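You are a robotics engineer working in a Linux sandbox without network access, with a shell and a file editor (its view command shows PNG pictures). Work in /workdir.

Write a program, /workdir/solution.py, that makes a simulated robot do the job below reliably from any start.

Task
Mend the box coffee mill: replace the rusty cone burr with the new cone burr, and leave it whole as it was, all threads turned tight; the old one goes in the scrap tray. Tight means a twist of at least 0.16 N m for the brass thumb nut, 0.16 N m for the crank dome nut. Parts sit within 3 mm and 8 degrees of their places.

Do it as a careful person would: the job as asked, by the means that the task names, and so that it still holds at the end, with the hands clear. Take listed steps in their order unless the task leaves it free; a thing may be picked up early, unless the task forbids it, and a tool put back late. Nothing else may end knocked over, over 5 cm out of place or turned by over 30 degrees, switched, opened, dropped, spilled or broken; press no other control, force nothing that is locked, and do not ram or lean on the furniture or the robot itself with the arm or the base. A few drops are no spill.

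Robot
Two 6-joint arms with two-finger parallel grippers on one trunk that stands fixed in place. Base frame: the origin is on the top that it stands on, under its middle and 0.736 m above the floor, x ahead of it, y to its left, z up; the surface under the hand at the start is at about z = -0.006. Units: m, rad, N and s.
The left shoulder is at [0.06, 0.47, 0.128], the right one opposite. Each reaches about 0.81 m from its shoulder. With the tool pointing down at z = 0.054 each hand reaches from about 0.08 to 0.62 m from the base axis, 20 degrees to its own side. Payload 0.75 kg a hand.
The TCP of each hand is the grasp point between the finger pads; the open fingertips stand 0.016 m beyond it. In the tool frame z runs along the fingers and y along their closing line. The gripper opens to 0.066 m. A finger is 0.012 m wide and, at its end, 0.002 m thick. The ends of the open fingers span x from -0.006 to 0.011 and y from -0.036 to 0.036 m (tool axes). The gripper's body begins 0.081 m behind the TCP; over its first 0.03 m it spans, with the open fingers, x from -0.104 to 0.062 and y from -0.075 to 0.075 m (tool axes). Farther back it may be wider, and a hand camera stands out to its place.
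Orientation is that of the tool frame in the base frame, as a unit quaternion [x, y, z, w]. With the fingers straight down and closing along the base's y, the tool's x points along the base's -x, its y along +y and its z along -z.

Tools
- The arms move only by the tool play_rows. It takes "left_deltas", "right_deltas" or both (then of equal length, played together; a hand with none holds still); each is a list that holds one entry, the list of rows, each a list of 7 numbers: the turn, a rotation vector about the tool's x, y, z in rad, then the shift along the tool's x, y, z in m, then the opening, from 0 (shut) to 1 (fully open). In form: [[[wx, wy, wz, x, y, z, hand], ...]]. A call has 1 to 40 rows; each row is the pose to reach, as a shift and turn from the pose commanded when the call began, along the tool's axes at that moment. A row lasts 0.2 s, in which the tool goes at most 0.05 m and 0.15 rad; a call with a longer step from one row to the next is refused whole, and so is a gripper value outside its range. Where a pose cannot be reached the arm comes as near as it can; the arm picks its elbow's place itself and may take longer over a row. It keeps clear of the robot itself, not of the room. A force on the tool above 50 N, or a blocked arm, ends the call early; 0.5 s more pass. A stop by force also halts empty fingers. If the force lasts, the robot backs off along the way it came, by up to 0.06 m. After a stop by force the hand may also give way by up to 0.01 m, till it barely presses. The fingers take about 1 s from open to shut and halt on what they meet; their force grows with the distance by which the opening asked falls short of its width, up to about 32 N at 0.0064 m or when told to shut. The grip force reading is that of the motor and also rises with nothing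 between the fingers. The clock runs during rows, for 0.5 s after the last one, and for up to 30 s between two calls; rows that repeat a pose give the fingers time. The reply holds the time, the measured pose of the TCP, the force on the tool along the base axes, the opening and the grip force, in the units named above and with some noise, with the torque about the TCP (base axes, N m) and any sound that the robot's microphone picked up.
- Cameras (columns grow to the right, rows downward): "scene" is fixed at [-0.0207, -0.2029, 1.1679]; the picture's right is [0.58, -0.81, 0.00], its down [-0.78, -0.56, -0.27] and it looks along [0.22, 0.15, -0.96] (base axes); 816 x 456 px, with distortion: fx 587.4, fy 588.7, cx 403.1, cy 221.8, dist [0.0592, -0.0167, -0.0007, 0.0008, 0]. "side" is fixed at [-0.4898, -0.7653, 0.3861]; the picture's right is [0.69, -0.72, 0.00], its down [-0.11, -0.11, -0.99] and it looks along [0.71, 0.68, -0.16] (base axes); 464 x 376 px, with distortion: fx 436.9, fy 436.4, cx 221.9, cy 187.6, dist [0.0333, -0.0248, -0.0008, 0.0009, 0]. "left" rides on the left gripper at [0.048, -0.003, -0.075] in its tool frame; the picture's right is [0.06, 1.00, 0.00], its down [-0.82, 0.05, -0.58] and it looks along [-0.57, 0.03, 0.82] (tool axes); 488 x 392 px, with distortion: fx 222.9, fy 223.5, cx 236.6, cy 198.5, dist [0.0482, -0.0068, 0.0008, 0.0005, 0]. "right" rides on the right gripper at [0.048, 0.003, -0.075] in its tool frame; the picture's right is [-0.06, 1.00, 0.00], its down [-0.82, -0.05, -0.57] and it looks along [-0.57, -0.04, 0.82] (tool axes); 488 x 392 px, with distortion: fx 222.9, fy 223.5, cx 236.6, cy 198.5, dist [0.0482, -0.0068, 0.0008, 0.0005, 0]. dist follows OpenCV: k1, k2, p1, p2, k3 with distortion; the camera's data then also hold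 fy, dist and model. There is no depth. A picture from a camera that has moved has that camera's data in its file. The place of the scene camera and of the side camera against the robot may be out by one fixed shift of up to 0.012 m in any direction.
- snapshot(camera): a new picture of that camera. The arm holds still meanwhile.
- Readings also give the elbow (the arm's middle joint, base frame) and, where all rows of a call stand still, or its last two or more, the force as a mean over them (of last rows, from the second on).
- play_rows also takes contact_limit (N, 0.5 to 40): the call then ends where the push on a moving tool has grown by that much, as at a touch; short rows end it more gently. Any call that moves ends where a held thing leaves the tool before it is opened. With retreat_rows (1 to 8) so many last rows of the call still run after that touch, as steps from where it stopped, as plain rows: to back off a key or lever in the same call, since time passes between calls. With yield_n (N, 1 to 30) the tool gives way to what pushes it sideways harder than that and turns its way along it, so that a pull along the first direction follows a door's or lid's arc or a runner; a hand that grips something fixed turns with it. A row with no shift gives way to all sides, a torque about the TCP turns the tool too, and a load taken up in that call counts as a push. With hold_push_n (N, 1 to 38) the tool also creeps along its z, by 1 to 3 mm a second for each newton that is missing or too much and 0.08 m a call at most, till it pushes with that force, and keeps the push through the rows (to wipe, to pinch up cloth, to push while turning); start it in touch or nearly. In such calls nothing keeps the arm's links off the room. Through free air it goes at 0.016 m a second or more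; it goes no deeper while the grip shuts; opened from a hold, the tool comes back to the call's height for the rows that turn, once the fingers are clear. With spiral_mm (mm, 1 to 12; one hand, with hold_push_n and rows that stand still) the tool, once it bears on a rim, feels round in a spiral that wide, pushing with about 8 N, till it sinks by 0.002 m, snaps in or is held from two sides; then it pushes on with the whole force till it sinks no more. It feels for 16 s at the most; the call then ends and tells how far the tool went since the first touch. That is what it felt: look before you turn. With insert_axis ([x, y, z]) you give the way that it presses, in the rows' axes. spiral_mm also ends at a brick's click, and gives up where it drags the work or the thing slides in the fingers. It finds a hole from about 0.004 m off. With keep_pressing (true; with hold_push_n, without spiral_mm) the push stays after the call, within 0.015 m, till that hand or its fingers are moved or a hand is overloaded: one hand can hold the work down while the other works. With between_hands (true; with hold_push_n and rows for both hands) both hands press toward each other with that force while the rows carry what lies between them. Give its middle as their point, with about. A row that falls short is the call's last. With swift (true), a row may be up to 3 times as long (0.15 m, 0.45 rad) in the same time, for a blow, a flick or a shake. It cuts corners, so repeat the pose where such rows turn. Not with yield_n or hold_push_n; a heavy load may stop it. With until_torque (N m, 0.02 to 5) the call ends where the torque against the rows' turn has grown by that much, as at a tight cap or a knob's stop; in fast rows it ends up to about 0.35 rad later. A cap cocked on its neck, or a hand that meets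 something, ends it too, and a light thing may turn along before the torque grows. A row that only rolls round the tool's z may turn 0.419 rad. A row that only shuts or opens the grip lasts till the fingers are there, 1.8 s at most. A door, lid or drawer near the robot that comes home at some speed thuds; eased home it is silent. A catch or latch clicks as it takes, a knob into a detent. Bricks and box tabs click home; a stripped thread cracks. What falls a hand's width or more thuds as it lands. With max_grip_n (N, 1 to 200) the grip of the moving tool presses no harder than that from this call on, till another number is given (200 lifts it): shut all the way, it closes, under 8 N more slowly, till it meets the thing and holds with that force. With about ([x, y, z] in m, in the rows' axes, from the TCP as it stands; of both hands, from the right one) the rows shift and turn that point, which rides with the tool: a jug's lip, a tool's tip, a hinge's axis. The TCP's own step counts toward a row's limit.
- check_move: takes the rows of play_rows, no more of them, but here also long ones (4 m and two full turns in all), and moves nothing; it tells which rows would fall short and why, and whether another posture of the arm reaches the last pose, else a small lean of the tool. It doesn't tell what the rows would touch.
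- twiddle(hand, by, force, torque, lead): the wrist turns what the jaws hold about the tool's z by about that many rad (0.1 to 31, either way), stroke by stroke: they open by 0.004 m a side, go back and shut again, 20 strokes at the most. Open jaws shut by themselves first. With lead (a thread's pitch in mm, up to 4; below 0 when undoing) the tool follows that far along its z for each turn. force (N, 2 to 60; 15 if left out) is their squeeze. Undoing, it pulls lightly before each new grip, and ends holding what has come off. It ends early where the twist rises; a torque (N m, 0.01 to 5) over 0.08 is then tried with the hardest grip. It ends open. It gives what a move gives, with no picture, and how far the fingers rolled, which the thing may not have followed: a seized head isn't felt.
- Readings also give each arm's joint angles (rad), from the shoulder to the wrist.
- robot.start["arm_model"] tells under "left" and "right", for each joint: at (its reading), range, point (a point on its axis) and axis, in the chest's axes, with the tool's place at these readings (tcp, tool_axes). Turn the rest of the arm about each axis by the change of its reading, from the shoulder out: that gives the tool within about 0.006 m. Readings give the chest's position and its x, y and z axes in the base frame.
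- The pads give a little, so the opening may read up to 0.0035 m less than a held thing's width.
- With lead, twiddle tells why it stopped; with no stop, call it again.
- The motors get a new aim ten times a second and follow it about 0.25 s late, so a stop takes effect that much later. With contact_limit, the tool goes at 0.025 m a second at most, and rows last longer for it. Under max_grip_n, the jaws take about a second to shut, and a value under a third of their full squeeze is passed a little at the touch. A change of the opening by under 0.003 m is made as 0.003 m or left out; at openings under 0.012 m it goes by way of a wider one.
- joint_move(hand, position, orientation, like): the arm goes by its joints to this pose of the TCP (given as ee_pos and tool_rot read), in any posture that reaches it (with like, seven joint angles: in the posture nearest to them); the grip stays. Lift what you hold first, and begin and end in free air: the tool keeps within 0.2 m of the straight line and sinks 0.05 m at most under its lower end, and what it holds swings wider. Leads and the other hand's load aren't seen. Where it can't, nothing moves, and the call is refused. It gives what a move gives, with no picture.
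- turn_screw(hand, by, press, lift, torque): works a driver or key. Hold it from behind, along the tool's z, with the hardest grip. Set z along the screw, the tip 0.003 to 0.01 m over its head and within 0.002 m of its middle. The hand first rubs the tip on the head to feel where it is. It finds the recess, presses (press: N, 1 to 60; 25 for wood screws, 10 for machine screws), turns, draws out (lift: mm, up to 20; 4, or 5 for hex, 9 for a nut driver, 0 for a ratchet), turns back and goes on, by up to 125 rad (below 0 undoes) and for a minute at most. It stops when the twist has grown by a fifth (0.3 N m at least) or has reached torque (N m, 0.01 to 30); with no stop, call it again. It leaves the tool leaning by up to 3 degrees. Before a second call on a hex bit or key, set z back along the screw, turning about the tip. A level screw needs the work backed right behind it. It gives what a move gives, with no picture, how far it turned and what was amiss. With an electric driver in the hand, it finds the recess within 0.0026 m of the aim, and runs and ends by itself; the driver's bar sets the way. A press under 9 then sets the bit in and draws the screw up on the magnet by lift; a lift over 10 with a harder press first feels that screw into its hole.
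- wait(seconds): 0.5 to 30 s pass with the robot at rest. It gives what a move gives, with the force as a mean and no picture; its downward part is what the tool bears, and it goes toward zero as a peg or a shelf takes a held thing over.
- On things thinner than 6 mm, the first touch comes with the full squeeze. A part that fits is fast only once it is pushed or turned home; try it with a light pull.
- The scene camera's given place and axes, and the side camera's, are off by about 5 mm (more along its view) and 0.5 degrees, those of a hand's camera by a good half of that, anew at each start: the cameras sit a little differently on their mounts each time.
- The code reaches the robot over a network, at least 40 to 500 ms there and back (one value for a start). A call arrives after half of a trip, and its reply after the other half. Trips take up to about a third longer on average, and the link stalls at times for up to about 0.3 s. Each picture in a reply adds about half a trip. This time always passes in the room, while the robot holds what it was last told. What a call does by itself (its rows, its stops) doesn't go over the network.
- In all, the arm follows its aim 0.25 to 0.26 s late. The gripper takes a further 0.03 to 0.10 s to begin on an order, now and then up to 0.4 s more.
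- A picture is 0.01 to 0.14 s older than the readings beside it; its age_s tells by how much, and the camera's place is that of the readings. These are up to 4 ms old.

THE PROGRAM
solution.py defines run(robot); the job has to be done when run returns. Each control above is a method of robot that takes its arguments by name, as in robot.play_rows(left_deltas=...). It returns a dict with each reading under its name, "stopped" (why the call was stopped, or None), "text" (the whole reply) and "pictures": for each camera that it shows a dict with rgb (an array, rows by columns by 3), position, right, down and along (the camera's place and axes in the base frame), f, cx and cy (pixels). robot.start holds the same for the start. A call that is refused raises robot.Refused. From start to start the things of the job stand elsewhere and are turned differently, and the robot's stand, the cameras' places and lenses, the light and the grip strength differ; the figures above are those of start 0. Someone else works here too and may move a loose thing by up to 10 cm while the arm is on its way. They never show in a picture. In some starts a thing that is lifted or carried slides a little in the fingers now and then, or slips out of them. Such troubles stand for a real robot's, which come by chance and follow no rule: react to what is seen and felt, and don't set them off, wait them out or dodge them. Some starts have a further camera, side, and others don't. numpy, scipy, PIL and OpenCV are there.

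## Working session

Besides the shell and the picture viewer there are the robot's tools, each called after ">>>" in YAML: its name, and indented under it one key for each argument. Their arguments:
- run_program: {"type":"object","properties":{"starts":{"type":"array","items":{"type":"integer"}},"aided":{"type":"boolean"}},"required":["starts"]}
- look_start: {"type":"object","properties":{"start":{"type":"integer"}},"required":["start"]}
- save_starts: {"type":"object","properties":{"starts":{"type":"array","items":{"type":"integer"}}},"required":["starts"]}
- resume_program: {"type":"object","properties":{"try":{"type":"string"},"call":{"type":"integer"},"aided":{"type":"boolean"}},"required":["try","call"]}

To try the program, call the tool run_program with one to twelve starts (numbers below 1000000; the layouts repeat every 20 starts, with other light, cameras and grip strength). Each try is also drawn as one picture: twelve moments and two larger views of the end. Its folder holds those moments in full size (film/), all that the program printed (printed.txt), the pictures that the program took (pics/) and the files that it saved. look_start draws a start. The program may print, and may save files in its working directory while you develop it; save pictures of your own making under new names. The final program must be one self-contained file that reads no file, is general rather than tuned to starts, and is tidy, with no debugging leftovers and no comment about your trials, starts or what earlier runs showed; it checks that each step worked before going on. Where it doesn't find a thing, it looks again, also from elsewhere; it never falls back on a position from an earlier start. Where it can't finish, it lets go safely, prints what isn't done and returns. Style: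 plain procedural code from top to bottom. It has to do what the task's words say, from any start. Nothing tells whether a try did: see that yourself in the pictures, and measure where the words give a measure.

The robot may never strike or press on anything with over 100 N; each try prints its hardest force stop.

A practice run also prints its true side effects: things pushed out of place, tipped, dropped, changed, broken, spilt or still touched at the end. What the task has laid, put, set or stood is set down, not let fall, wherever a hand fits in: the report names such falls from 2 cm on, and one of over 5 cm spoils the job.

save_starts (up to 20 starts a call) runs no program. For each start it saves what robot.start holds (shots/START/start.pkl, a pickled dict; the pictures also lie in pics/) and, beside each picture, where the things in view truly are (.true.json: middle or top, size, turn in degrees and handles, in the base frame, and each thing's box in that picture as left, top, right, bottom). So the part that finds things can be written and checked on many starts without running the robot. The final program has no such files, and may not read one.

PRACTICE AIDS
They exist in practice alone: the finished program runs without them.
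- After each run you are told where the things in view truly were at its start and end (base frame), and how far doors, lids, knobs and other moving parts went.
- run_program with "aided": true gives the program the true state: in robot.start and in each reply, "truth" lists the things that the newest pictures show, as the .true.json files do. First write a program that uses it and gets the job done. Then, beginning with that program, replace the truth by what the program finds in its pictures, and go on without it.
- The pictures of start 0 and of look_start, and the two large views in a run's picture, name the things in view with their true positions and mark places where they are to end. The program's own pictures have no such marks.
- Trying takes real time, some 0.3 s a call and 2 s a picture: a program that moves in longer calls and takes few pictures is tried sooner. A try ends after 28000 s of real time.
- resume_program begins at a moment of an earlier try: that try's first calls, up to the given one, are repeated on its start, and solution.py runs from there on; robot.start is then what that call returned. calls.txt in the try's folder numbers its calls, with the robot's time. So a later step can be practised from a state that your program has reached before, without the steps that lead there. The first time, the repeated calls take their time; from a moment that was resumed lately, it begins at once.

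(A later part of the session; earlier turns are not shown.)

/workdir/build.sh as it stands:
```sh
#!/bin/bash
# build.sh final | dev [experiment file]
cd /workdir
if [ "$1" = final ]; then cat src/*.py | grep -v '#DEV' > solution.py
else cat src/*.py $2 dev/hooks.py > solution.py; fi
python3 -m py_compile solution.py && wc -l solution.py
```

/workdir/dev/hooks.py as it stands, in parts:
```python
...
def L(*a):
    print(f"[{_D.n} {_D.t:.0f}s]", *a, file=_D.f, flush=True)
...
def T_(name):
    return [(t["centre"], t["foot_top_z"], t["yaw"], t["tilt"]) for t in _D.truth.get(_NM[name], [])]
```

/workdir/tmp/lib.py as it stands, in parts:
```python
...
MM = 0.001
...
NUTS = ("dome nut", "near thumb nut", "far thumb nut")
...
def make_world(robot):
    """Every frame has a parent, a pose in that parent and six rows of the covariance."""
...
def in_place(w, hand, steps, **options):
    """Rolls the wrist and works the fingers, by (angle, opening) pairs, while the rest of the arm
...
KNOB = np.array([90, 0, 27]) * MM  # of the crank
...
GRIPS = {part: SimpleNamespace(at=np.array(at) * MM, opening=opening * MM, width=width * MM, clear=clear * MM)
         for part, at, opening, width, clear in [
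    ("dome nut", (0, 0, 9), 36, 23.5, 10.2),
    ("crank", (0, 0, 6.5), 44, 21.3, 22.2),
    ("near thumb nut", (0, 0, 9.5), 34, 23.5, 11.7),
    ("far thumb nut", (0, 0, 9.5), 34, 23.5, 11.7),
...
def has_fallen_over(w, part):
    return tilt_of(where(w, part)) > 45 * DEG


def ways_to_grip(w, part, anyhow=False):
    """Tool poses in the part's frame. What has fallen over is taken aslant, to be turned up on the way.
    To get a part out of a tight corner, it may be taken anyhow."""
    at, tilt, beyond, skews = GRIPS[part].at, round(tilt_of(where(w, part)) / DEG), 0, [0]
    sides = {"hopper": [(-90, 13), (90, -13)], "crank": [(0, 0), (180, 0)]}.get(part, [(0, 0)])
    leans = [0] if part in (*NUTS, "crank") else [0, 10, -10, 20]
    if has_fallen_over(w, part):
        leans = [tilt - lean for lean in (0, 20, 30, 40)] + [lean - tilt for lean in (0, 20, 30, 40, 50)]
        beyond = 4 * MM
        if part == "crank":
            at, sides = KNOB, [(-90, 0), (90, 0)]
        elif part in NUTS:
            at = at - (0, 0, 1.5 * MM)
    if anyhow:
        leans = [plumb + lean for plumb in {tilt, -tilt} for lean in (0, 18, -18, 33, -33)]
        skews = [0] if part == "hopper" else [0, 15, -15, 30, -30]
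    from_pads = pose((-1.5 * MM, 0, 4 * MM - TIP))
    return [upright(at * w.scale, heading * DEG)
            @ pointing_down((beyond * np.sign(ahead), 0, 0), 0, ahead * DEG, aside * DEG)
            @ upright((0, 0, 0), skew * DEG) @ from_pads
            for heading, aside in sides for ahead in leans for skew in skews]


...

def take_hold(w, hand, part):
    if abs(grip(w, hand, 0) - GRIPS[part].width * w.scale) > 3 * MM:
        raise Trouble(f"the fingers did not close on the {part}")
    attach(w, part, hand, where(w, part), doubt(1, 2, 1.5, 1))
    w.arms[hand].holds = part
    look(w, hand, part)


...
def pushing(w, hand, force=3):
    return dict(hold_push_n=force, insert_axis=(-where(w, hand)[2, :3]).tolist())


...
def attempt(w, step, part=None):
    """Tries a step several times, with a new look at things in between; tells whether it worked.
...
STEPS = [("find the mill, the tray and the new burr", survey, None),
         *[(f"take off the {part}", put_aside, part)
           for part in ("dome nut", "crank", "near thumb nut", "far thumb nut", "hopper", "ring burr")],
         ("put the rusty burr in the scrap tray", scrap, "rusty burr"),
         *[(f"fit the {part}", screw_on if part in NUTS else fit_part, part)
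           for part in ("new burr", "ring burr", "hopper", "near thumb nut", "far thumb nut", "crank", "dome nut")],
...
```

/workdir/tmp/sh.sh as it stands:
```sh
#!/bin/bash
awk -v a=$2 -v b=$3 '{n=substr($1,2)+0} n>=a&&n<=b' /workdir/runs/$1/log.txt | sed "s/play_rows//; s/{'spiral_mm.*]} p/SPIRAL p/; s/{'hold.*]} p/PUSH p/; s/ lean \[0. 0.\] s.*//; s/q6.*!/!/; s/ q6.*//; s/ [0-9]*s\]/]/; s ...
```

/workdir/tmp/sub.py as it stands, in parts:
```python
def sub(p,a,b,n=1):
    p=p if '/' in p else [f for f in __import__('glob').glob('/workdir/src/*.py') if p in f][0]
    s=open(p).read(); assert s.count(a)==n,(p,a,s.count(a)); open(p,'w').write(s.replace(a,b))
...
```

View /workdir/tmp/v.jpg

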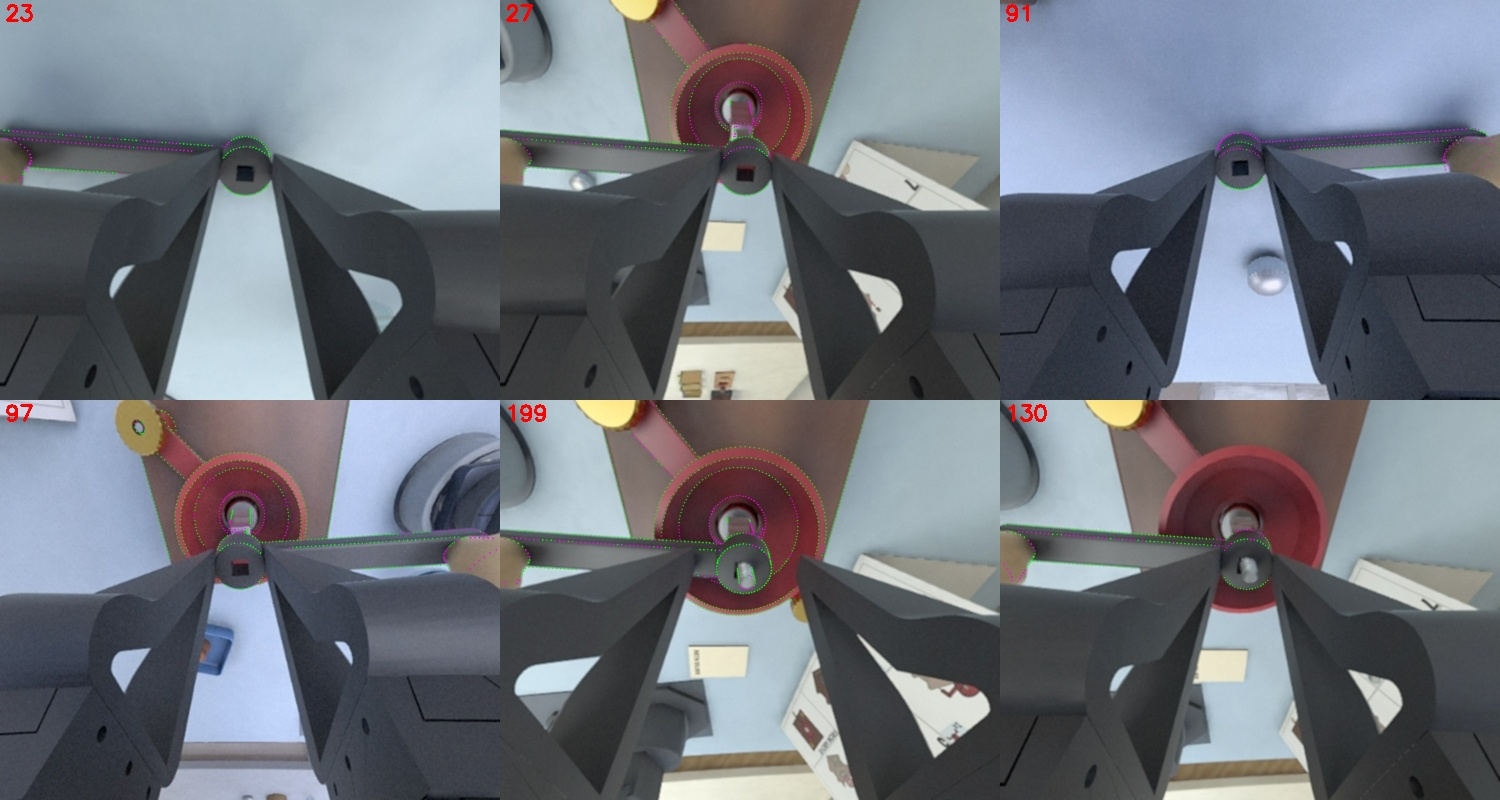

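```bash
cd /workdir/tmp; cat sub.py; cat > ed.py <<'X'
from sub import *
sub('70_', '("crank", (0, 0, 6.5), 44,', '("crank", (0, 0, 13.5), 44,')
sub('70_', '''    """Tool poses in the part's frame. What has fallen over is taken aslant, to be turned up on the way.
    To get a part out of a tight corner, it may be taken anyhow."""''', '''    """Tool poses in the part's frame. The fingers close along the crank's arm, so that it cannot sag.
    What has fallen over is taken aslant, to be turned up on the way.
    To get a part out of a tight corner, it may be taken anyhow."""''')
sub('70_', '"crank": [(0, 0), (180, 0)]}', '"crank": [(-90, 0), (90, 0)]}')
sub('70_', '''            at, sides = KNOB, [(-90, 0), (90, 0)]
        elif part in NUTS:
            at = at - (0, 0, 1.5 * MM)
''', '''            at = KNOB
        elif part in NUTS:
            at = at - (0, 0, 1.5 * MM)
    elif anyhow and part == "crank":
        at, sides = at / 2, [(0, 0), (180, 0)]
''')
sub('80_', '''def take_hold(w, hand, part):
''', '''def take_hold(w, hand, part):
    """Shuts the fingers on a part. Little of the crank's hub stands above its arm, so they feel for that first."""
    if part == "crank" and not has_fallen_over(w, part):
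        in_place(w, hand, [(0, GRIPS[part].opening)] * 4 + [(0, 0)], **pushing(w, hand))
''')
X
python3 ed.py; cd ..; cat > dev/e18.py <<'X'
def run(robot):
    w = make_world(robot)
    for _, step, part in STEPS[:2]:
        if not attempt(w, step, part): return
    for i in range(3):
        if not attempt(w, put_aside, "crank"): break
        L("RESULT off", T_("crank"))
        if not attempt(w, fit_part, "crank"): break
        L("RESULT on", T_("crank"))
X
./build.sh dev dev/e18.py
```

```text
def sub(p,a,b,n=1):
    p=p if '/' in p else [f for f in __import__('glob').glob('/workdir/src/*.py') if p in f][0]
    s=open(p).read(); assert s.count(a)==n,(p,a,s.count(a)); open(p,'w').write(s.replace(a,b))
def put(name,text):
    "replace a whole top-level function"
    import re,glob
    for p in glob.glob('/workdir/src/*.py'):
        s=open(p).read(); m=re.search(r'^def %s\(.*?(?=^\S|\Z)'%name,s,re.S|re.M)
        if m:
            open(p,'w').write(s[:m.start()]+(text.strip('\n')+('\n\n\n' if name!='run' else '\n') if text else '')+s[m.end():]); return
    raise KeyError(name)
2026 solution.py
```

>>> run_program:
  starts: [121,129,134,117,113,82,87,89,119,128]

```text
start 121: the program ran to its end; ended at 568 s after 271 calls; force stops 0; side effects: none; picture: runs/055_start121/film.png
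truly, at the start (base frame, m): new cone burr middle [0.175, -0.179, 0.014], turned -164.0 degrees; ring burr middle [0.236, -0.037, 0.11], turned -95.0 degrees; bean hopper middle [0.236, -0.037, 0.129], turned -50.0 degrees; mill crank middle [0.188, -0.033, 0.192], turned 175.0 degrees; brass thumb nut middle [0.186, 0.023, 0.135], turned 175.0 degrees; brass thumb nut middle [0.286, -0.098, 0.134], turned -168.0 degrees; crank dome nut middle [0.236, -0.037, 0.194], turned -95.0 degrees; rusty cone burr middle [0.236, -0.037, 0.114], turned -95.0 degrees; scrap top [0.343, 0.215, 0.001], turned -115.0 degrees; box coffee mill middle [0.236, -0.037, 0.096], turned -95.0 degrees; coffee mill leaflet middle [0.462, -0.353, 0.136], turned -99.0 degrees; box mill drawer middle [0.221, -0.036, 0.028], slid to 0.0 (shut 0.0, open 0.079); scrap tray middle [0.343, 0.215, 0.011], turned -115.0 degrees; burr card middle [0.2, -0.315, -0.001], turned -95.0 degrees; water flask middle [0.01, 0.124, 0.04], turned -104.0 degrees
truly, at the end (base frame, m): new cone burr middle [0.175, -0.179, 0.014], turned -164.0 degrees; ring burr middle [0.236, -0.037, 0.11], turned -95.0 degrees; bean hopper middle [0.236, -0.036, 0.129], turned -50.0 degrees; mill crank middle [0.187, -0.033, 0.188], turned 175.0 degrees; brass thumb nut middle [0.186, 0.023, 0.135], turned 175.0 degrees; brass thumb nut middle [0.286, -0.098, 0.134], turned -168.0 degrees; crank dome nut middle [0.03, -0.166, 0.007], turned 42.0 degrees; rusty cone burr middle [0.236, -0.037, 0.114], turned -95.0 degrees; scrap top [0.343, 0.215, 0.001], turned -115.0 degrees; box coffee mill middle [0.236, -0.037, 0.096], turned -95.0 degrees; box mill drawer middle [0.221, -0.036, 0.028], slid to 0.0 (shut 0.0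, open 0.079); water flask middle [0.01, 0.124, 0.04], turned -104.0 degrees; scrap tray middle [0.343, 0.215, 0.011], turned -115.0 degrees; burr card middle [0.2, -0.315, -0.001], turned -95.0 degrees; coffee mill leaflet middle [0.462, -0.353, 0.136], turned -99.0 degrees
truly, parts that move: box mill drawer slides from 0 (shut) to 79 (open) mm: 0 at the start, 0 to 0 on the way, 0 at the end

start 129: the program ran to its end; ended at 887 s after 377 calls; force stops 0; side effects: dt flask tipped; dt flask was pushed out of place; picture: runs/055_start129/film.png
truly, at the start (base frame, m): new cone burr middle [0.314, -0.19, 0.008], turned 159.0 degrees; ring burr middle [0.187, -0.073, 0.099], turned -53.0 degrees; bean hopper middle [0.187, -0.073, 0.118], turned -8.0 degrees; mill crank middle [0.15, -0.1, 0.178], turned -143.0 degrees; brass thumb nut middle [0.113, -0.062, 0.121], turned -53.0 degrees; brass thumb nut middle [0.261, -0.084, 0.121], turned -53.0 degrees; crank dome nut middle [0.187, -0.073, 0.179], turned -53.0 degrees; rusty cone burr middle [0.187, -0.073, 0.104], turned -53.0 degrees; scrap top [0.054, 0.19, -0.004], turned -76.0 degrees; burr card middle [0.347, -0.303, -0.006], turned -53.0 degrees; box coffee mill middle [0.187, -0.073, 0.087], turned -53.0 degrees; box mill drawer middle [0.175, -0.082, 0.021], slid to 0.0 (shut 0.0, open 0.075); coffee mill leaflet middle [0.565, -0.076, 0.115], turned -55.0 degrees
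truly, at the end (base frame, m): new cone burr middle [0.314, -0.19, 0.008], turned 159.0 degrees; ring burr middle [0.194, -0.072, 0.099], turned -49.0 degrees; bean hopper middle [0.194, -0.072, 0.118], turned -4.0 degrees; mill crank middle [0.159, -0.102, 0.174], turned -139.0 degrees; brass thumb nut middle [0.119, -0.067, 0.121], turned -49.0 degrees; brass thumb nut middle [0.269, -0.076, 0.121], turned -49.0 degrees; crank dome nut middle [-0.078, -0.087, 0.002], turned -37.0 degrees; rusty cone burr middle [0.194, -0.071, 0.104], turned -49.0 degrees; scrap top [0.054, 0.19, -0.004], turned -76.0 degrees; box coffee mill middle [0.194, -0.072, 0.087], turned -49.0 degrees; box mill drawer middle [0.183, -0.081, 0.021], slid to 0.0 (shut 0.0, open 0.075); burr card middle [0.347, -0.303, -0.006], turned -53.0 degrees; scrap tray middle [0.054, 0.19, 0.006], turned -76.0 degrees; water flask middle [-0.141, -0.089, 0.026], turned -34.0 degrees; coffee mill leaflet middle [0.565, -0.076, 0.115], turned -55.0 degrees
truly, parts that move: box mill drawer slides from 0 (shut) to 75 (open) mm: 0 at the start, 0 to 0 on the way, 0 at the end
Trouble: the crank has slipped out of the fingers
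Trouble: the fingers did not close on the crank
Trouble: the crank has slipped out of the fingers
Trouble: the crank has slipped out of the fingers

start 134: the program ran to its end; ended at 1671 s after 512 calls; force stops 0; side effects: none; picture: runs/055_start134/film.png
truly, at the start (base frame, m): new cone burr middle [0.165, -0.194, 0.011], turned -77.0 degrees; ring burr middle [0.207, -0.017, 0.1], turned -98.0 degrees; bean hopper middle [0.207, -0.017, 0.118], turned -53.0 degrees; mill crank middle [0.163, -0.011, 0.176], turned 172.0 degrees; brass thumb nut middle [0.164, 0.041, 0.122], turned -98.0 degrees; brass thumb nut middle [0.251, -0.076, 0.122], turned -98.0 degrees; crank dome nut middle [0.207, -0.017, 0.178], turned -98.0 degrees; rusty cone burr middle [0.207, -0.017, 0.105], turned -98.0 degrees; scrap top [0.18, 0.264, 0.0], turned -69.0 degrees; box coffee mill middle [0.207, -0.017, 0.088], turned -98.0 degrees; box mill drawer middle [0.193, -0.015, 0.024], slid to 0.0 (shut 0.0, open 0.073); coffee mill leaflet middle [0.446, -0.281, 0.125], turned -101.0 degrees; scrap tray middle [0.18, 0.264, 0.01], turned -69.0 degrees; burr card middle [0.157, -0.293, -0.002], turned -98.0 degrees; water flask middle [-0.01, 0.156, 0.041], turned -107.0 degrees
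truly, at the end (base frame, m): new cone burr middle [0.165, -0.194, 0.011], turned -77.0 degrees; ring burr middle [0.208, -0.016, 0.1], turned -98.0 degrees; bean hopper middle [0.208, -0.016, 0.118], turned -53.0 degrees; mill crank middle [0.064, 0.073, 0.009], turned -96.0 degrees; brass thumb nut middle [0.164, 0.042, 0.122], turned -98.0 degrees; brass thumb nut middle [0.251, -0.075, 0.122], turned -98.0 degrees; crank dome nut middle [0.34, 0.192, 0.005], turned 81.0 degrees; rusty cone burr middle [0.208, -0.016, 0.105], turned -98.0 degrees; scrap top [0.18, 0.264, 0.0], turned -69.0 degrees; box mill drawer middle [0.194, -0.014, 0.024], slid to 0.0 (shut 0.0, open 0.073); water flask middle [-0.01, 0.156, 0.041], turned -107.0 degrees; box coffee mill middle [0.208, -0.016, 0.088], turned -98.0 degrees; scrap tray middle [0.18, 0.264, 0.01], turned -69.0 degrees; burr card middle [0.157, -0.293, -0.002], turned -98.0 degrees
truly, parts that move: box mill drawer slides from 0 (shut) to 73 (open) mm: 0 at the start, 0 to 0 on the way, 0 at the end
Trouble: the crank has slipped out of the fingers
Trouble: the crank has slipped out of the fingers
Trouble: the crank is not where it was expected
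Trouble: the fingers did not close on the crank
Trouble: the fingers did not close on the crank
Trouble: the crank has slipped out of the fingers
Trouble: the crank is not where it was expected
Trouble: the right arm cannot get there
Trouble: the right arm cannot get there
Trouble: the right arm cannot get there
Trouble: the right arm cannot get there
Trouble: the right arm cannot get there
Trouble: the right arm cannot get there
Trouble: the right arm cannot get there

start 117: the program ran to its end; ended at 548 s after 272 calls; force stops 0; side effects: none; picture: runs/055_start117/film.png
truly, at the start (base frame, m): new cone burr middle [0.292, -0.073, 0.012], turned -90.0 degrees; ring burr middle [0.235, 0.042, 0.1], turned -76.0 degrees; bean hopper middle [0.235, 0.042, 0.118], turned -31.0 degrees; mill crank middle [0.192, 0.031, 0.176], turned -166.0 degrees; brass thumb nut middle [0.173, 0.079, 0.122], turned -76.0 degrees; brass thumb nut middle [0.298, 0.005, 0.122], turned -76.0 degrees; crank dome nut middle [0.235, 0.042, 0.178], turned -76.0 degrees; rusty cone burr middle [0.235, 0.042, 0.105], turned -76.0 degrees; scrap top [0.104, 0.192, 0.001], turned -71.0 degrees; box coffee mill middle [0.235, 0.042, 0.088], turned -76.0 degrees; scrap tray middle [0.104, 0.192, 0.012], turned -71.0 degrees; box mill drawer middle [0.221, 0.039, 0.025], slid to 0.0 (shut 0.0, open 0.073); burr card middle [0.296, -0.231, -0.001], turned -76.0 degrees
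truly, at the end (base frame, m): new cone burr middle [0.292, -0.073, 0.012], turned -90.0 degrees; ring burr middle [0.236, 0.042, 0.1], turned -76.0 degrees; bean hopper middle [0.236, 0.042, 0.118], turned -31.0 degrees; mill crank middle [0.192, 0.031, 0.172], turned -166.0 degrees; brass thumb nut middle [0.173, 0.079, 0.122], turned -75.0 degrees; brass thumb nut middle [0.298, 0.005, 0.122], turned -75.0 degrees; crank dome nut middle [0.359, 0.272, 0.006], turned -114.0 degrees; rusty cone burr middle [0.235, 0.042, 0.105], turned -76.0 degrees; scrap top [0.104, 0.192, 0.001], turned -71.0 degrees; box coffee mill middle [0.236, 0.042, 0.088], turned -76.0 degrees; box mill drawer middle [0.222, 0.039, 0.025], slid to 0.0 (shut 0.0, open 0.073); scrap tray middle [0.104, 0.192, 0.012], turned -71.0 degrees; water flask middle [-0.032, 0.118, 0.041], turned -84.0 degrees; coffee mill leaflet middle [0.532, -0.095, 0.13], turned -74.0 degrees; burr card middle [0.296, -0.231, -0.001], turned -76.0 degrees
truly, parts that move: box mill drawer slides from 0 (shut) to 73 (open) mm: 0 at the start, 0 to 0 on the way, 0 at the end

start 113: the program ran to its end; ended at 605 s after 287 calls; force stops 0; side effects: none; picture: runs/055_start113/film.png
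truly, at the start (base frame, m): new cone burr middle [0.367, -0.07, 0.013], turned 180.0 degrees; ring burr middle [0.216, -0.014, 0.103], turned -94.0 degrees; bean hopper middle [0.216, -0.014, 0.121], turned -49.0 degrees; mill crank middle [0.171, -0.011, 0.18], turned 176.0 degrees; brass thumb nut middle [0.167, 0.041, 0.127], turned 35.0 degrees; brass thumb nut middle [0.264, -0.07, 0.127], turned -23.0 degrees; crank dome nut middle [0.216, -0.014, 0.182], turned -94.0 degrees; rusty cone burr middle [0.216, -0.014, 0.107], turned -94.0 degrees; scrap top [0.269, 0.27, 0.002], turned -56.0 degrees; box coffee mill middle [0.216, -0.014, 0.091], turned -94.0 degrees; box mill drawer middle [0.201, -0.013, 0.026], slid to 0.0 (shut 0.0, open 0.074); scrap tray middle [0.269, 0.27, 0.012], turned -56.0 degrees; burr card middle [0.186, -0.293, 0.0], turned -94.0 degrees; coffee mill leaflet middle [0.493, -0.326, 0.131], turned -97.0 degrees; water flask middle [-0.014, 0.142, 0.04], turned -102.0 degrees
truly, at the end (base frame, m): new cone burr middle [0.367, -0.07, 0.013], turned 180.0 degrees; ring burr middle [0.219, -0.014, 0.103], turned -91.0 degrees; bean hopper middle [0.218, -0.014, 0.121], turned -46.0 degrees; mill crank middle [0.173, -0.012, 0.176], turned 179.0 degrees; brass thumb nut middle [0.167, 0.04, 0.127], turned 38.0 degrees; brass thumb nut middle [0.27, -0.066, 0.127], turned -20.0 degrees; crank dome nut middle [0.4, 0.371, 0.007], turned -35.0 degrees; rusty cone burr middle [0.218, -0.014, 0.107], turned -91.0 degrees; box coffee mill middle [0.219, -0.013, 0.091], turned -91.0 degrees; box mill drawer middle [0.204, -0.013, 0.026], slid to 0.0 (shut 0.0, open 0.074); water flask middle [-0.014, 0.142, 0.04], turned -102.0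 degrees; burr card middle [0.186, -0.293, 0.0], turned -94.0 degrees; coffee mill leaflet middle [0.493, -0.326, 0.131], turned -97.0 degrees; scrap tray middle [0.269, 0.27, 0.012], turned -56.0 degrees
truly, parts that move: box mill drawer slides from 0 (shut) to 74 (open) mm: 0 at the start, 0 to 0 on the way, 0 at the end

start 82: the program ran to its end; ended at 639 s after 289 calls; force stops 0; side effects: none; picture: runs/055_start82/film.png
truly, at the start (base frame, m): new cone burr middle [0.304, -0.19, 0.006], turned 173.0 degrees; ring burr middle [0.21, -0.039, 0.094], turned -91.0 degrees; bean hopper middle [0.21, -0.039, 0.112], turned -46.0 degrees; mill crank middle [0.166, -0.039, 0.17], turned 179.0 degrees; brass thumb nut middle [0.16, 0.013, 0.118], turned -58.0 degrees; brass thumb nut middle [0.261, -0.091, 0.117], turned -76.0 degrees; crank dome nut middle [0.21, -0.039, 0.172], turned -91.0 degrees; rusty cone burr middle [0.21, -0.039, 0.099], turned -91.0 degrees; scrap top [0.239, 0.245, -0.005], turned -112.0 degrees; coffee mill leaflet middle [0.473, -0.223, 0.133], turned -87.0 degrees; box coffee mill middle [0.21, -0.039, 0.082], turned -91.0 degrees; box mill drawer middle [0.196, -0.039, 0.019], slid to 0.0 (shut 0.0, open 0.073); scrap tray middle [0.239, 0.245, 0.006], turned -112.0 degrees; burr card middle [0.196, -0.319, -0.007], turned -91.0 degrees; water flask middle [-0.028, 0.105, 0.03], turned -99.0 degrees
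truly, at the end (base frame, m): new cone burr middle [0.304, -0.19, 0.006], turned 173.0 degrees; ring burr middle [0.21, -0.038, 0.094], turned -91.0 degrees; bean hopper middle [0.21, -0.038, 0.112], turned -46.0 degrees; mill crank middle [0.165, -0.038, 0.166], turned 179.0 degrees; brass thumb nut middle [0.16, 0.013, 0.118], turned -58.0 degrees; brass thumb nut middle [0.261, -0.091, 0.117], turned -76.0 degrees; crank dome nut middle [0.021, -0.19, 0.0], turned 56.0 degrees; rusty cone burr middle [0.21, -0.039, 0.099], turned -91.0 degrees; scrap top [0.239, 0.245, -0.005], turned -112.0 degrees; box coffee mill middle [0.21, -0.039, 0.082], turned -91.0 degrees; box mill drawer middle [0.196, -0.039, 0.019], slid to 0.0 (shut 0.0, open 0.073); water flask middle [-0.028, 0.105, 0.03], turned -99.0 degrees; coffee mill leaflet middle [0.473, -0.223, 0.133], turned -87.0 degrees; burr card middle [0.196, -0.319, -0.007], turned -91.0 degrees; scrap tray middle [0.239, 0.245, 0.006], turned -112.0 degrees
truly, parts that move: box mill drawer slides from 0 (shut) to 73 (open) mm: 0 at the start, 0 to 0 on the way, 0 at the end

start 87: the program ran to its end; ended at 554 s after 278 calls; force stops 0; side effects: none; picture: runs/055_start87/film.png
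truly, at the start (base frame, m): new cone burr middle [0.222, -0.187, 0.011], turned -119.0 degrees; ring burr middle [0.247, -0.001, 0.098], turned -104.0 degrees; bean hopper middle [0.247, -0.001, 0.116], turned -59.0 degrees; mill crank middle [0.204, 0.01, 0.173], turned 166.0 degrees; brass thumb nut middle [0.21, 0.061, 0.121], turned 107.0 degrees; brass thumb nut middle [0.283, -0.063, 0.12], turned 91.0 degrees; crank dome nut middle [0.246, -0.001, 0.175], turned -104.0 degrees; rusty cone burr middle [0.247, -0.001, 0.103], turned -104.0 degrees; scrap top [0.281, 0.23, 0.0], turned -133.0 degrees; box coffee mill middle [0.247, -0.001, 0.086], turned -104.0 degrees; coffee mill leaflet middle [0.412, -0.224, 0.129], turned -104.0 degrees; box mill drawer middle [0.233, 0.003, 0.023], slid to 0.0 (shut 0.0, open 0.072); scrap tray middle [0.281, 0.23, 0.011], turned -133.0 degrees; water flask middle [0.049, 0.195, 0.04], turned -113.0 degrees; burr card middle [0.167, -0.269, -0.002], turned -104.0 degrees
truly, at the end (base frame, m): new cone burr middle [0.222, -0.187, 0.011], turned -119.0 degrees; ring burr middle [0.247, -0.001, 0.098], turned -104.0 degrees; bean hopper middle [0.247, 0.0, 0.116], turned -59.0 degrees; mill crank middle [0.204, 0.009, 0.169], turned 166.0 degrees; brass thumb nut middle [0.21, 0.06, 0.121], turned 107.0 degrees; brass thumb nut middle [0.284, -0.062, 0.12], turned 91.0 degrees; crank dome nut middle [0.01, -0.168, 0.005], turned 42.0 degrees; rusty cone burr middle [0.247, 0.0, 0.103], turned -104.0 degrees; scrap top [0.281, 0.23, 0.0], turned -133.0 degrees; box coffee mill middle [0.247, -0.001, 0.086], turned -104.0 degrees; box mill drawer middle [0.234, 0.002, 0.023], slid to 0.0 (shut 0.0, open 0.072);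 coffee mill leaflet middle [0.412, -0.224, 0.129], turned -104.0 degrees; scrap tray middle [0.281, 0.23, 0.011], turned -133.0 degrees; water flask middle [0.049, 0.195, 0.04], turned -113.0 degrees; burr card middle [0.167, -0.269, -0.002], turned -104.0 degrees
truly, parts that move: box mill drawer slides from 0 (shut) to 72 (open) mm: 0 at the start, 0 to 0 on the way, 0 at the end

start 89: the program ran to its end; ended at 656 s after 289 calls; force stops 0; side effects: none; picture: runs/055_start89/film.png
truly, at the start (base frame, m): new cone burr middle [0.314, -0.19, 0.008], turned 159.0 degrees; ring burr middle [0.187, -0.073, 0.099], turned -53.0 degrees; bean hopper middle [0.187, -0.073, 0.118], turned -8.0 degrees; mill crank middle [0.15, -0.1, 0.178], turned -143.0 degrees; brass thumb nut middle [0.113, -0.062, 0.121], turned -53.0 degrees; brass thumb nut middle [0.261, -0.083, 0.121], turned -53.0 degrees; crank dome nut middle [0.187, -0.073, 0.179], turned -53.0 degrees; rusty cone burr middle [0.187, -0.073, 0.104], turned -53.0 degrees; scrap top [0.054, 0.19, -0.004], turned -76.0 degrees; box coffee mill middle [0.187, -0.073, 0.087], turned -53.0 degrees; box mill drawer middle [0.175, -0.082, 0.021], slid to 0.0 (shut 0.0, open 0.075); burr card middle [0.347, -0.303, -0.006], turned -53.0 degrees; coffee mill leaflet middle [0.565, -0.075, 0.115], turned -55.0 degrees
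truly, at the end (base frame, m): new cone burr middle [0.314, -0.19, 0.008], turned 159.0 degrees; ring burr middle [0.189, -0.066, 0.099], turned -53.0 degrees; bean hopper middle [0.189, -0.066, 0.118], turned -8.0 degrees; mill crank middle [0.152, -0.094, 0.174], turned -143.0 degrees; brass thumb nut middle [0.115, -0.056, 0.121], turned -53.0 degrees; brass thumb nut middle [0.263, -0.077, 0.121], turned -53.0 degrees; crank dome nut middle [0.416, -0.46, 0.002], turned 35.0 degrees; rusty cone burr middle [0.189, -0.066, 0.104], turned -53.0 degrees; scrap top [0.054, 0.19, -0.004], turned -76.0 degrees; box coffee mill middle [0.189, -0.066, 0.087], turned -53.0 degrees; box mill drawer middle [0.177, -0.075, 0.021], slid to 0.0 (shut 0.0, open 0.075); water flask middle [-0.089, -0.105, 0.031], turned -62.0 degrees; scrap tray middle [0.054, 0.19, 0.006], turned -76.0 degrees; burr card middle [0.347, -0.303, -0.006], turned -53.0 degrees; coffee mill leaflet middle [0.565, -0.075, 0.115], turned -55.0 degrees
truly, parts that move: box mill drawer slides from 0 (shut) to 75 (open) mm: 0 at the start, 0 to 0 on the way, 0 at the end
Trouble: the crank is not where it was expected

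start 119: the program ran to its end; ended at 645 s after 311 calls; force stops 0; side effects: none; picture: runs/055_start119/film.png
truly, at the start (base frame, m): new cone burr middle [0.457, -0.348, 0.013], turned 59.0 degrees; ring burr middle [0.334, 0.007, 0.108], turned -82.0 degrees; bean hopper middle [0.334, 0.007, 0.127], turned -37.0 degrees; mill crank middle [0.287, 0.001, 0.19], turned -172.0 degrees; brass thumb nut middle [0.272, 0.054, 0.133], turned 83.0 degrees; brass thumb nut middle [0.396, -0.04, 0.133], turned 169.0 degrees; crank dome nut middle [0.334, 0.007, 0.192], turned -82.0 degrees; rusty cone burr middle [0.334, 0.007, 0.113], turned -82.0 degrees; scrap top [0.235, 0.285, 0.001], turned -108.0 degrees; box coffee mill middle [0.334, 0.007, 0.095], turned -82.0 degrees; box mill drawer middle [0.319, 0.005, 0.027], slid to 0.0 (shut 0.0, open 0.078); water flask middle [0.077, 0.113, 0.04], turned -91.0 degrees; scrap tray middle [0.235, 0.285, 0.012], turned -108.0 degrees; burr card middle [0.362, -0.272, -0.001], turned -82.0 degrees; coffee mill leaflet middle [0.615, -0.193, 0.131], turned -88.0 degrees
truly, at the end (base frame, m): new cone burr middle [0.457, -0.348, 0.013], turned 59.0 degrees; ring burr middle [0.336, 0.007, 0.108], turned -83.0 degrees; bean hopper middle [0.336, 0.007, 0.127], turned -38.0 degrees; mill crank middle [0.288, 0.001, 0.186], turned -173.0 degrees; brass thumb nut middle [0.275, 0.055, 0.133], turned 82.0 degrees; brass thumb nut middle [0.398, -0.041, 0.133], turned 168.0 degrees; crank dome nut middle [0.43, 0.329, 0.007], turned 143.0 degrees; rusty cone burr middle [0.336, 0.007, 0.113], turned -83.0 degrees; box coffee mill middle [0.337, 0.007, 0.095], turned -83.0 degrees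; box mill drawer middle [0.321, 0.005, 0.027], slid to 0.0 (shut 0.0, open 0.078); water flask middle [0.077, 0.113, 0.04], turned -91.0 degrees; burr card middle [0.362, -0.272, -0.001], turned -82.0 degrees; coffee mill leaflet middle [0.615, -0.193, 0.131], turned -88.0 degrees; scrap tray middle [0.235, 0.285, 0.012], turned -108.0 degrees
truly, parts that move: box mill drawer slides from 0 (shut) to 78 (open) mm: 0 at the start, 0 to 0 on the way, 0 at the end

start 128: the program ran to its end; ended at 619 s after 279 calls; force stops 0; side effects: none; picture: runs/055_start128/film.png
truly, at the start (base frame, m): new cone burr middle [0.127, -0.27, 0.013], turned -134.0 degrees; ring burr middle [0.16, -0.045, 0.105], turned -60.0 degrees; bean hopper middle [0.16, -0.045, 0.124], turned -15.0 degrees; mill crank middle [0.121, -0.068, 0.185], turned -150.0 degrees; brass thumb nut middle [0.087, -0.025, 0.129], turned 118.0 degrees; brass thumb nut middle [0.234, -0.064, 0.128], turned -60.0 degrees; crank dome nut middle [0.16, -0.045, 0.187], turned -60.0 degrees; rusty cone burr middle [0.16, -0.045, 0.11], turned -60.0 degrees; scrap top [0.134, 0.172, 0.001], turned -45.0 degrees; coffee mill leaflet middle [0.455, -0.129, 0.133], turned -58.0 degrees; burr card middle [0.292, -0.292, -0.001], turned -60.0 degrees; box coffee mill middle [0.16, -0.045, 0.093], turned -60.0 degrees; box mill drawer middle [0.148, -0.052, 0.026], slid to 0.0 (shut 0.0, open 0.076)
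truly, at the end (base frame, m): new cone burr middle [0.127, -0.27, 0.013], turned -134.0 degrees; ring burr middle [0.16, -0.044, 0.105], turned -60.0 degrees; bean hopper middle [0.16, -0.044, 0.124], turned -15.0 degrees; mill crank middle [0.119, -0.069, 0.18], turned -150.0 degrees; brass thumb nut middle [0.087, -0.025, 0.129], turned 118.0 degrees; brass thumb nut middle [0.234, -0.064, 0.128], turned -60.0 degrees; crank dome nut middle [0.007, -0.19, 0.006], turned -154.0 degrees; rusty cone burr middle [0.16, -0.044, 0.11], turned -60.0 degrees; scrap top [0.134, 0.172, 0.001], turned -45.0 degrees; box coffee mill middle [0.16, -0.045, 0.093], turned -60.0 degrees; box mill drawer middle [0.147, -0.052, 0.026], slid to 0.0 (shut 0.0, open 0.076); scrap tray middle [0.134, 0.172, 0.011], turned -45.0 degrees; coffee mill leaflet middle [0.455, -0.129, 0.133], turned -58.0 degrees; water flask middle [-0.117, -0.044, 0.038], turned -68.0 degrees; burr card middle [0.292, -0.292, -0.001], turned -60.0 degrees
truly, parts that move: box mill drawer slides from 0 (shut) to 76 (open) mm: 0 at the start, 0 to 0 on the way, 0 at the end
```

```bash
cd /workdir; for s in 129 134 89; do grep "TROUBLE\|plan crank" runs/055_start$s/log.txt | sed "s/(array.*//; s/'//g; s/attempt, //" | cut -c1-150; echo; done; for d in runs/055_*; do echo $d $(grep -c spiral_mm $d/log.txt) $(grep -c "RESULT on" $d/log.txt); done
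```

```text
[108 286s] plan crank table right cost 11.1 other 13.3 heading 132 lean 0 
[125 317s] TROUBLE the crank has slipped out of the fingers [put_aside, set_down, travel, play, send]
[134 349s] plan crank table right cost 26.4 other inf heading -79 lean 43 
[154 401s] TROUBLE the fingers did not close on the crank [put_aside, pick_up, take_hold]
[165 453s] plan crank table right cost 32.2 other inf heading -56 lean 46 
[189 509s] plan crank mill right cost 11.4 other 35.3 heading 120 lean 0 
[214 548s] plan crank table left cost 13.0 other 18.8 heading -48 lean 0 
[241 588s] plan crank mill left cost 13.2 other 23.5 heading -59 lean 0 
[254 604s] TROUBLE the crank has slipped out of the fingers [fit_part, bring_over, travel, play, send]
[264 643s] plan crank mill left cost 17.9 other 21.2 heading -62 lean 0 
[287 680s] plan crank table left cost 15.1 other 19.0 heading 130 lean 0 
[309 715s] TROUBLE the crank has slipped out of the fingers [put_aside, set_down, travel, play, send]
[324 785s] plan crank table right cost 44.1 other inf heading -138 lean 26 
[349 852s] plan crank mill right cost 14.2 other 32.0 heading -30 lean 0 

[113 309s] plan crank table right cost 9.3 other 11.5 heading 82 lean 0 
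[139 351s] plan crank mill right cost 5.9 other 14.9 heading 59 lean 0 
[151 370s] TROUBLE the crank has slipped out of the fingers [fit_part, bring_over, travel, play, send]
[161 400s] plan crank table right cost 209.7 other 501.5 heading 78 lean 76 
[187 471s] plan crank table right cost 80.9 other 194.9 heading 179 lean 46 
[210 518s] plan crank mill right cost 12.2 other 12.9 heading 151 lean 0 
[240 566s] plan crank table left cost 11.8 other 17.5 heading -98 lean 0 
[258 595s] TROUBLE the crank has slipped out of the fingers [put_aside, set_down, travel, play, send]
[268 630s] plan crank table left cost 224.9 other inf heading -21 lean 76 
[276 646s] TROUBLE the crank is not where it was expected [put_aside, pick_up, reach_for, look]
[284 672s] plan crank table left cost 267.9 other inf heading -170 lean 76 
[294 720s] TROUBLE the fingers did not close on the crank [put_aside, pick_up, take_hold]
[305 769s] plan crank table left cost 298.3 other inf heading -172 lean 76 
[316 817s] TROUBLE the fingers did not close on the crank [put_aside, pick_up, take_hold]
[327 861s] plan crank table left cost 406.0 other inf heading 157 lean 76 
[355 960s] plan crank table left cost 31.2 other 221.5 heading -93 lean 46 
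[378 1015s] plan crank mill left cost 6.9 other inf heading -120 lean 0 
[391 1047s] TROUBLE the crank has slipped out of the fingers [fit_part, bring_over, travel, play, send]
[402 1087s] plan crank table right cost 137.3 other 255.7 heading -9 lean 76 
[404 1102s] TROUBLE the crank is not where it was expected [fit_part, pick_up, put_aside, pick_up, reach_for, look]
[413 1131s] plan crank table right cost 306.0 other 465.4 heading 159 lean 76 
[419 1175s] TROUBLE the right arm cannot get there [fit_part, pick_up, put_aside, pick_up, reach_for, close_in, move, play, send]
[429 1207s] plan crank table right cost 328.6 other 417.3 heading -37 lean 76 
[434 1248s] TROUBLE the right arm cannot get there [fit_part, pick_up, put_aside, pick_up, reach_for, close_in, move, play, send]
[444 1289s] plan crank table right cost 332.9 other 459.0 heading 143 lean 76 
[449 1331s] TROUBLE the right arm cannot get there [fit_part, pick_up, put_aside, pick_up, reach_for, close_in, move, play, send]
[460 1380s] plan crank table right cost 382.3 other 461.3 heading 159 lean 76 
[466 1424s] TROUBLE the right arm cannot get there [fit_part, pick_up, put_aside, pick_up, reach_for, close_in, move, play, send]
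[477 1466s] plan crank table right cost 402.0 other 472.2 heading -36 lean 76 
[482 1508s] TROUBLE the right arm cannot get there [fit_part, pick_up, put_aside, pick_up, reach_for, close_in, move, play, send]
[492 1543s] plan crank table right cost 409.0 other 469.7 heading 143 lean 76 
[497 1585s] TROUBLE the right arm cannot get there [fit_part, pick_up, put_aside, pick_up, reach_for, close_in, move, play, send]
[507 1630s] plan crank table right cost 411.4 other 458.8 heading -7 lean 94 
[512 1671s] TROUBLE the right arm cannot get there [fit_part, pick_up, put_aside, pick_up, reach_for, close_in, move, play, send]

[111 319s] plan crank table right cost 8.8 other 44.3 heading 127 lean 0 
[139 369s] plan crank mill right cost 5.9 other inf heading 30 lean 0 
[163 414s] plan crank table right cost 11.7 other 46.0 heading -52 lean 0 
[191 462s] plan crank mill right cost 7.6 other inf heading 1 lean 0 
[193 466s] TROUBLE the crank is not where it was expected [fit_part, pick_up, reach_for, look]
[201 491s] plan crank mill right cost 37.0 other inf heading 5 lean 0 
[233 563s] plan crank table right cost 14.9 other 41.3 heading 126 lean 0 
[259 610s] plan crank mill right cost 13.2 other inf heading 29 lean 0 

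runs/055_start113 0 3
runs/055_start117 1 3
runs/055_start119 1 3
runs/055_start121 0 3
runs/055_start128 0 3
runs/055_start129 0 3
runs/055_start134 0 1
runs/055_start82 1 3
runs/055_start87 0 3
runs/055_start89 1 3
```

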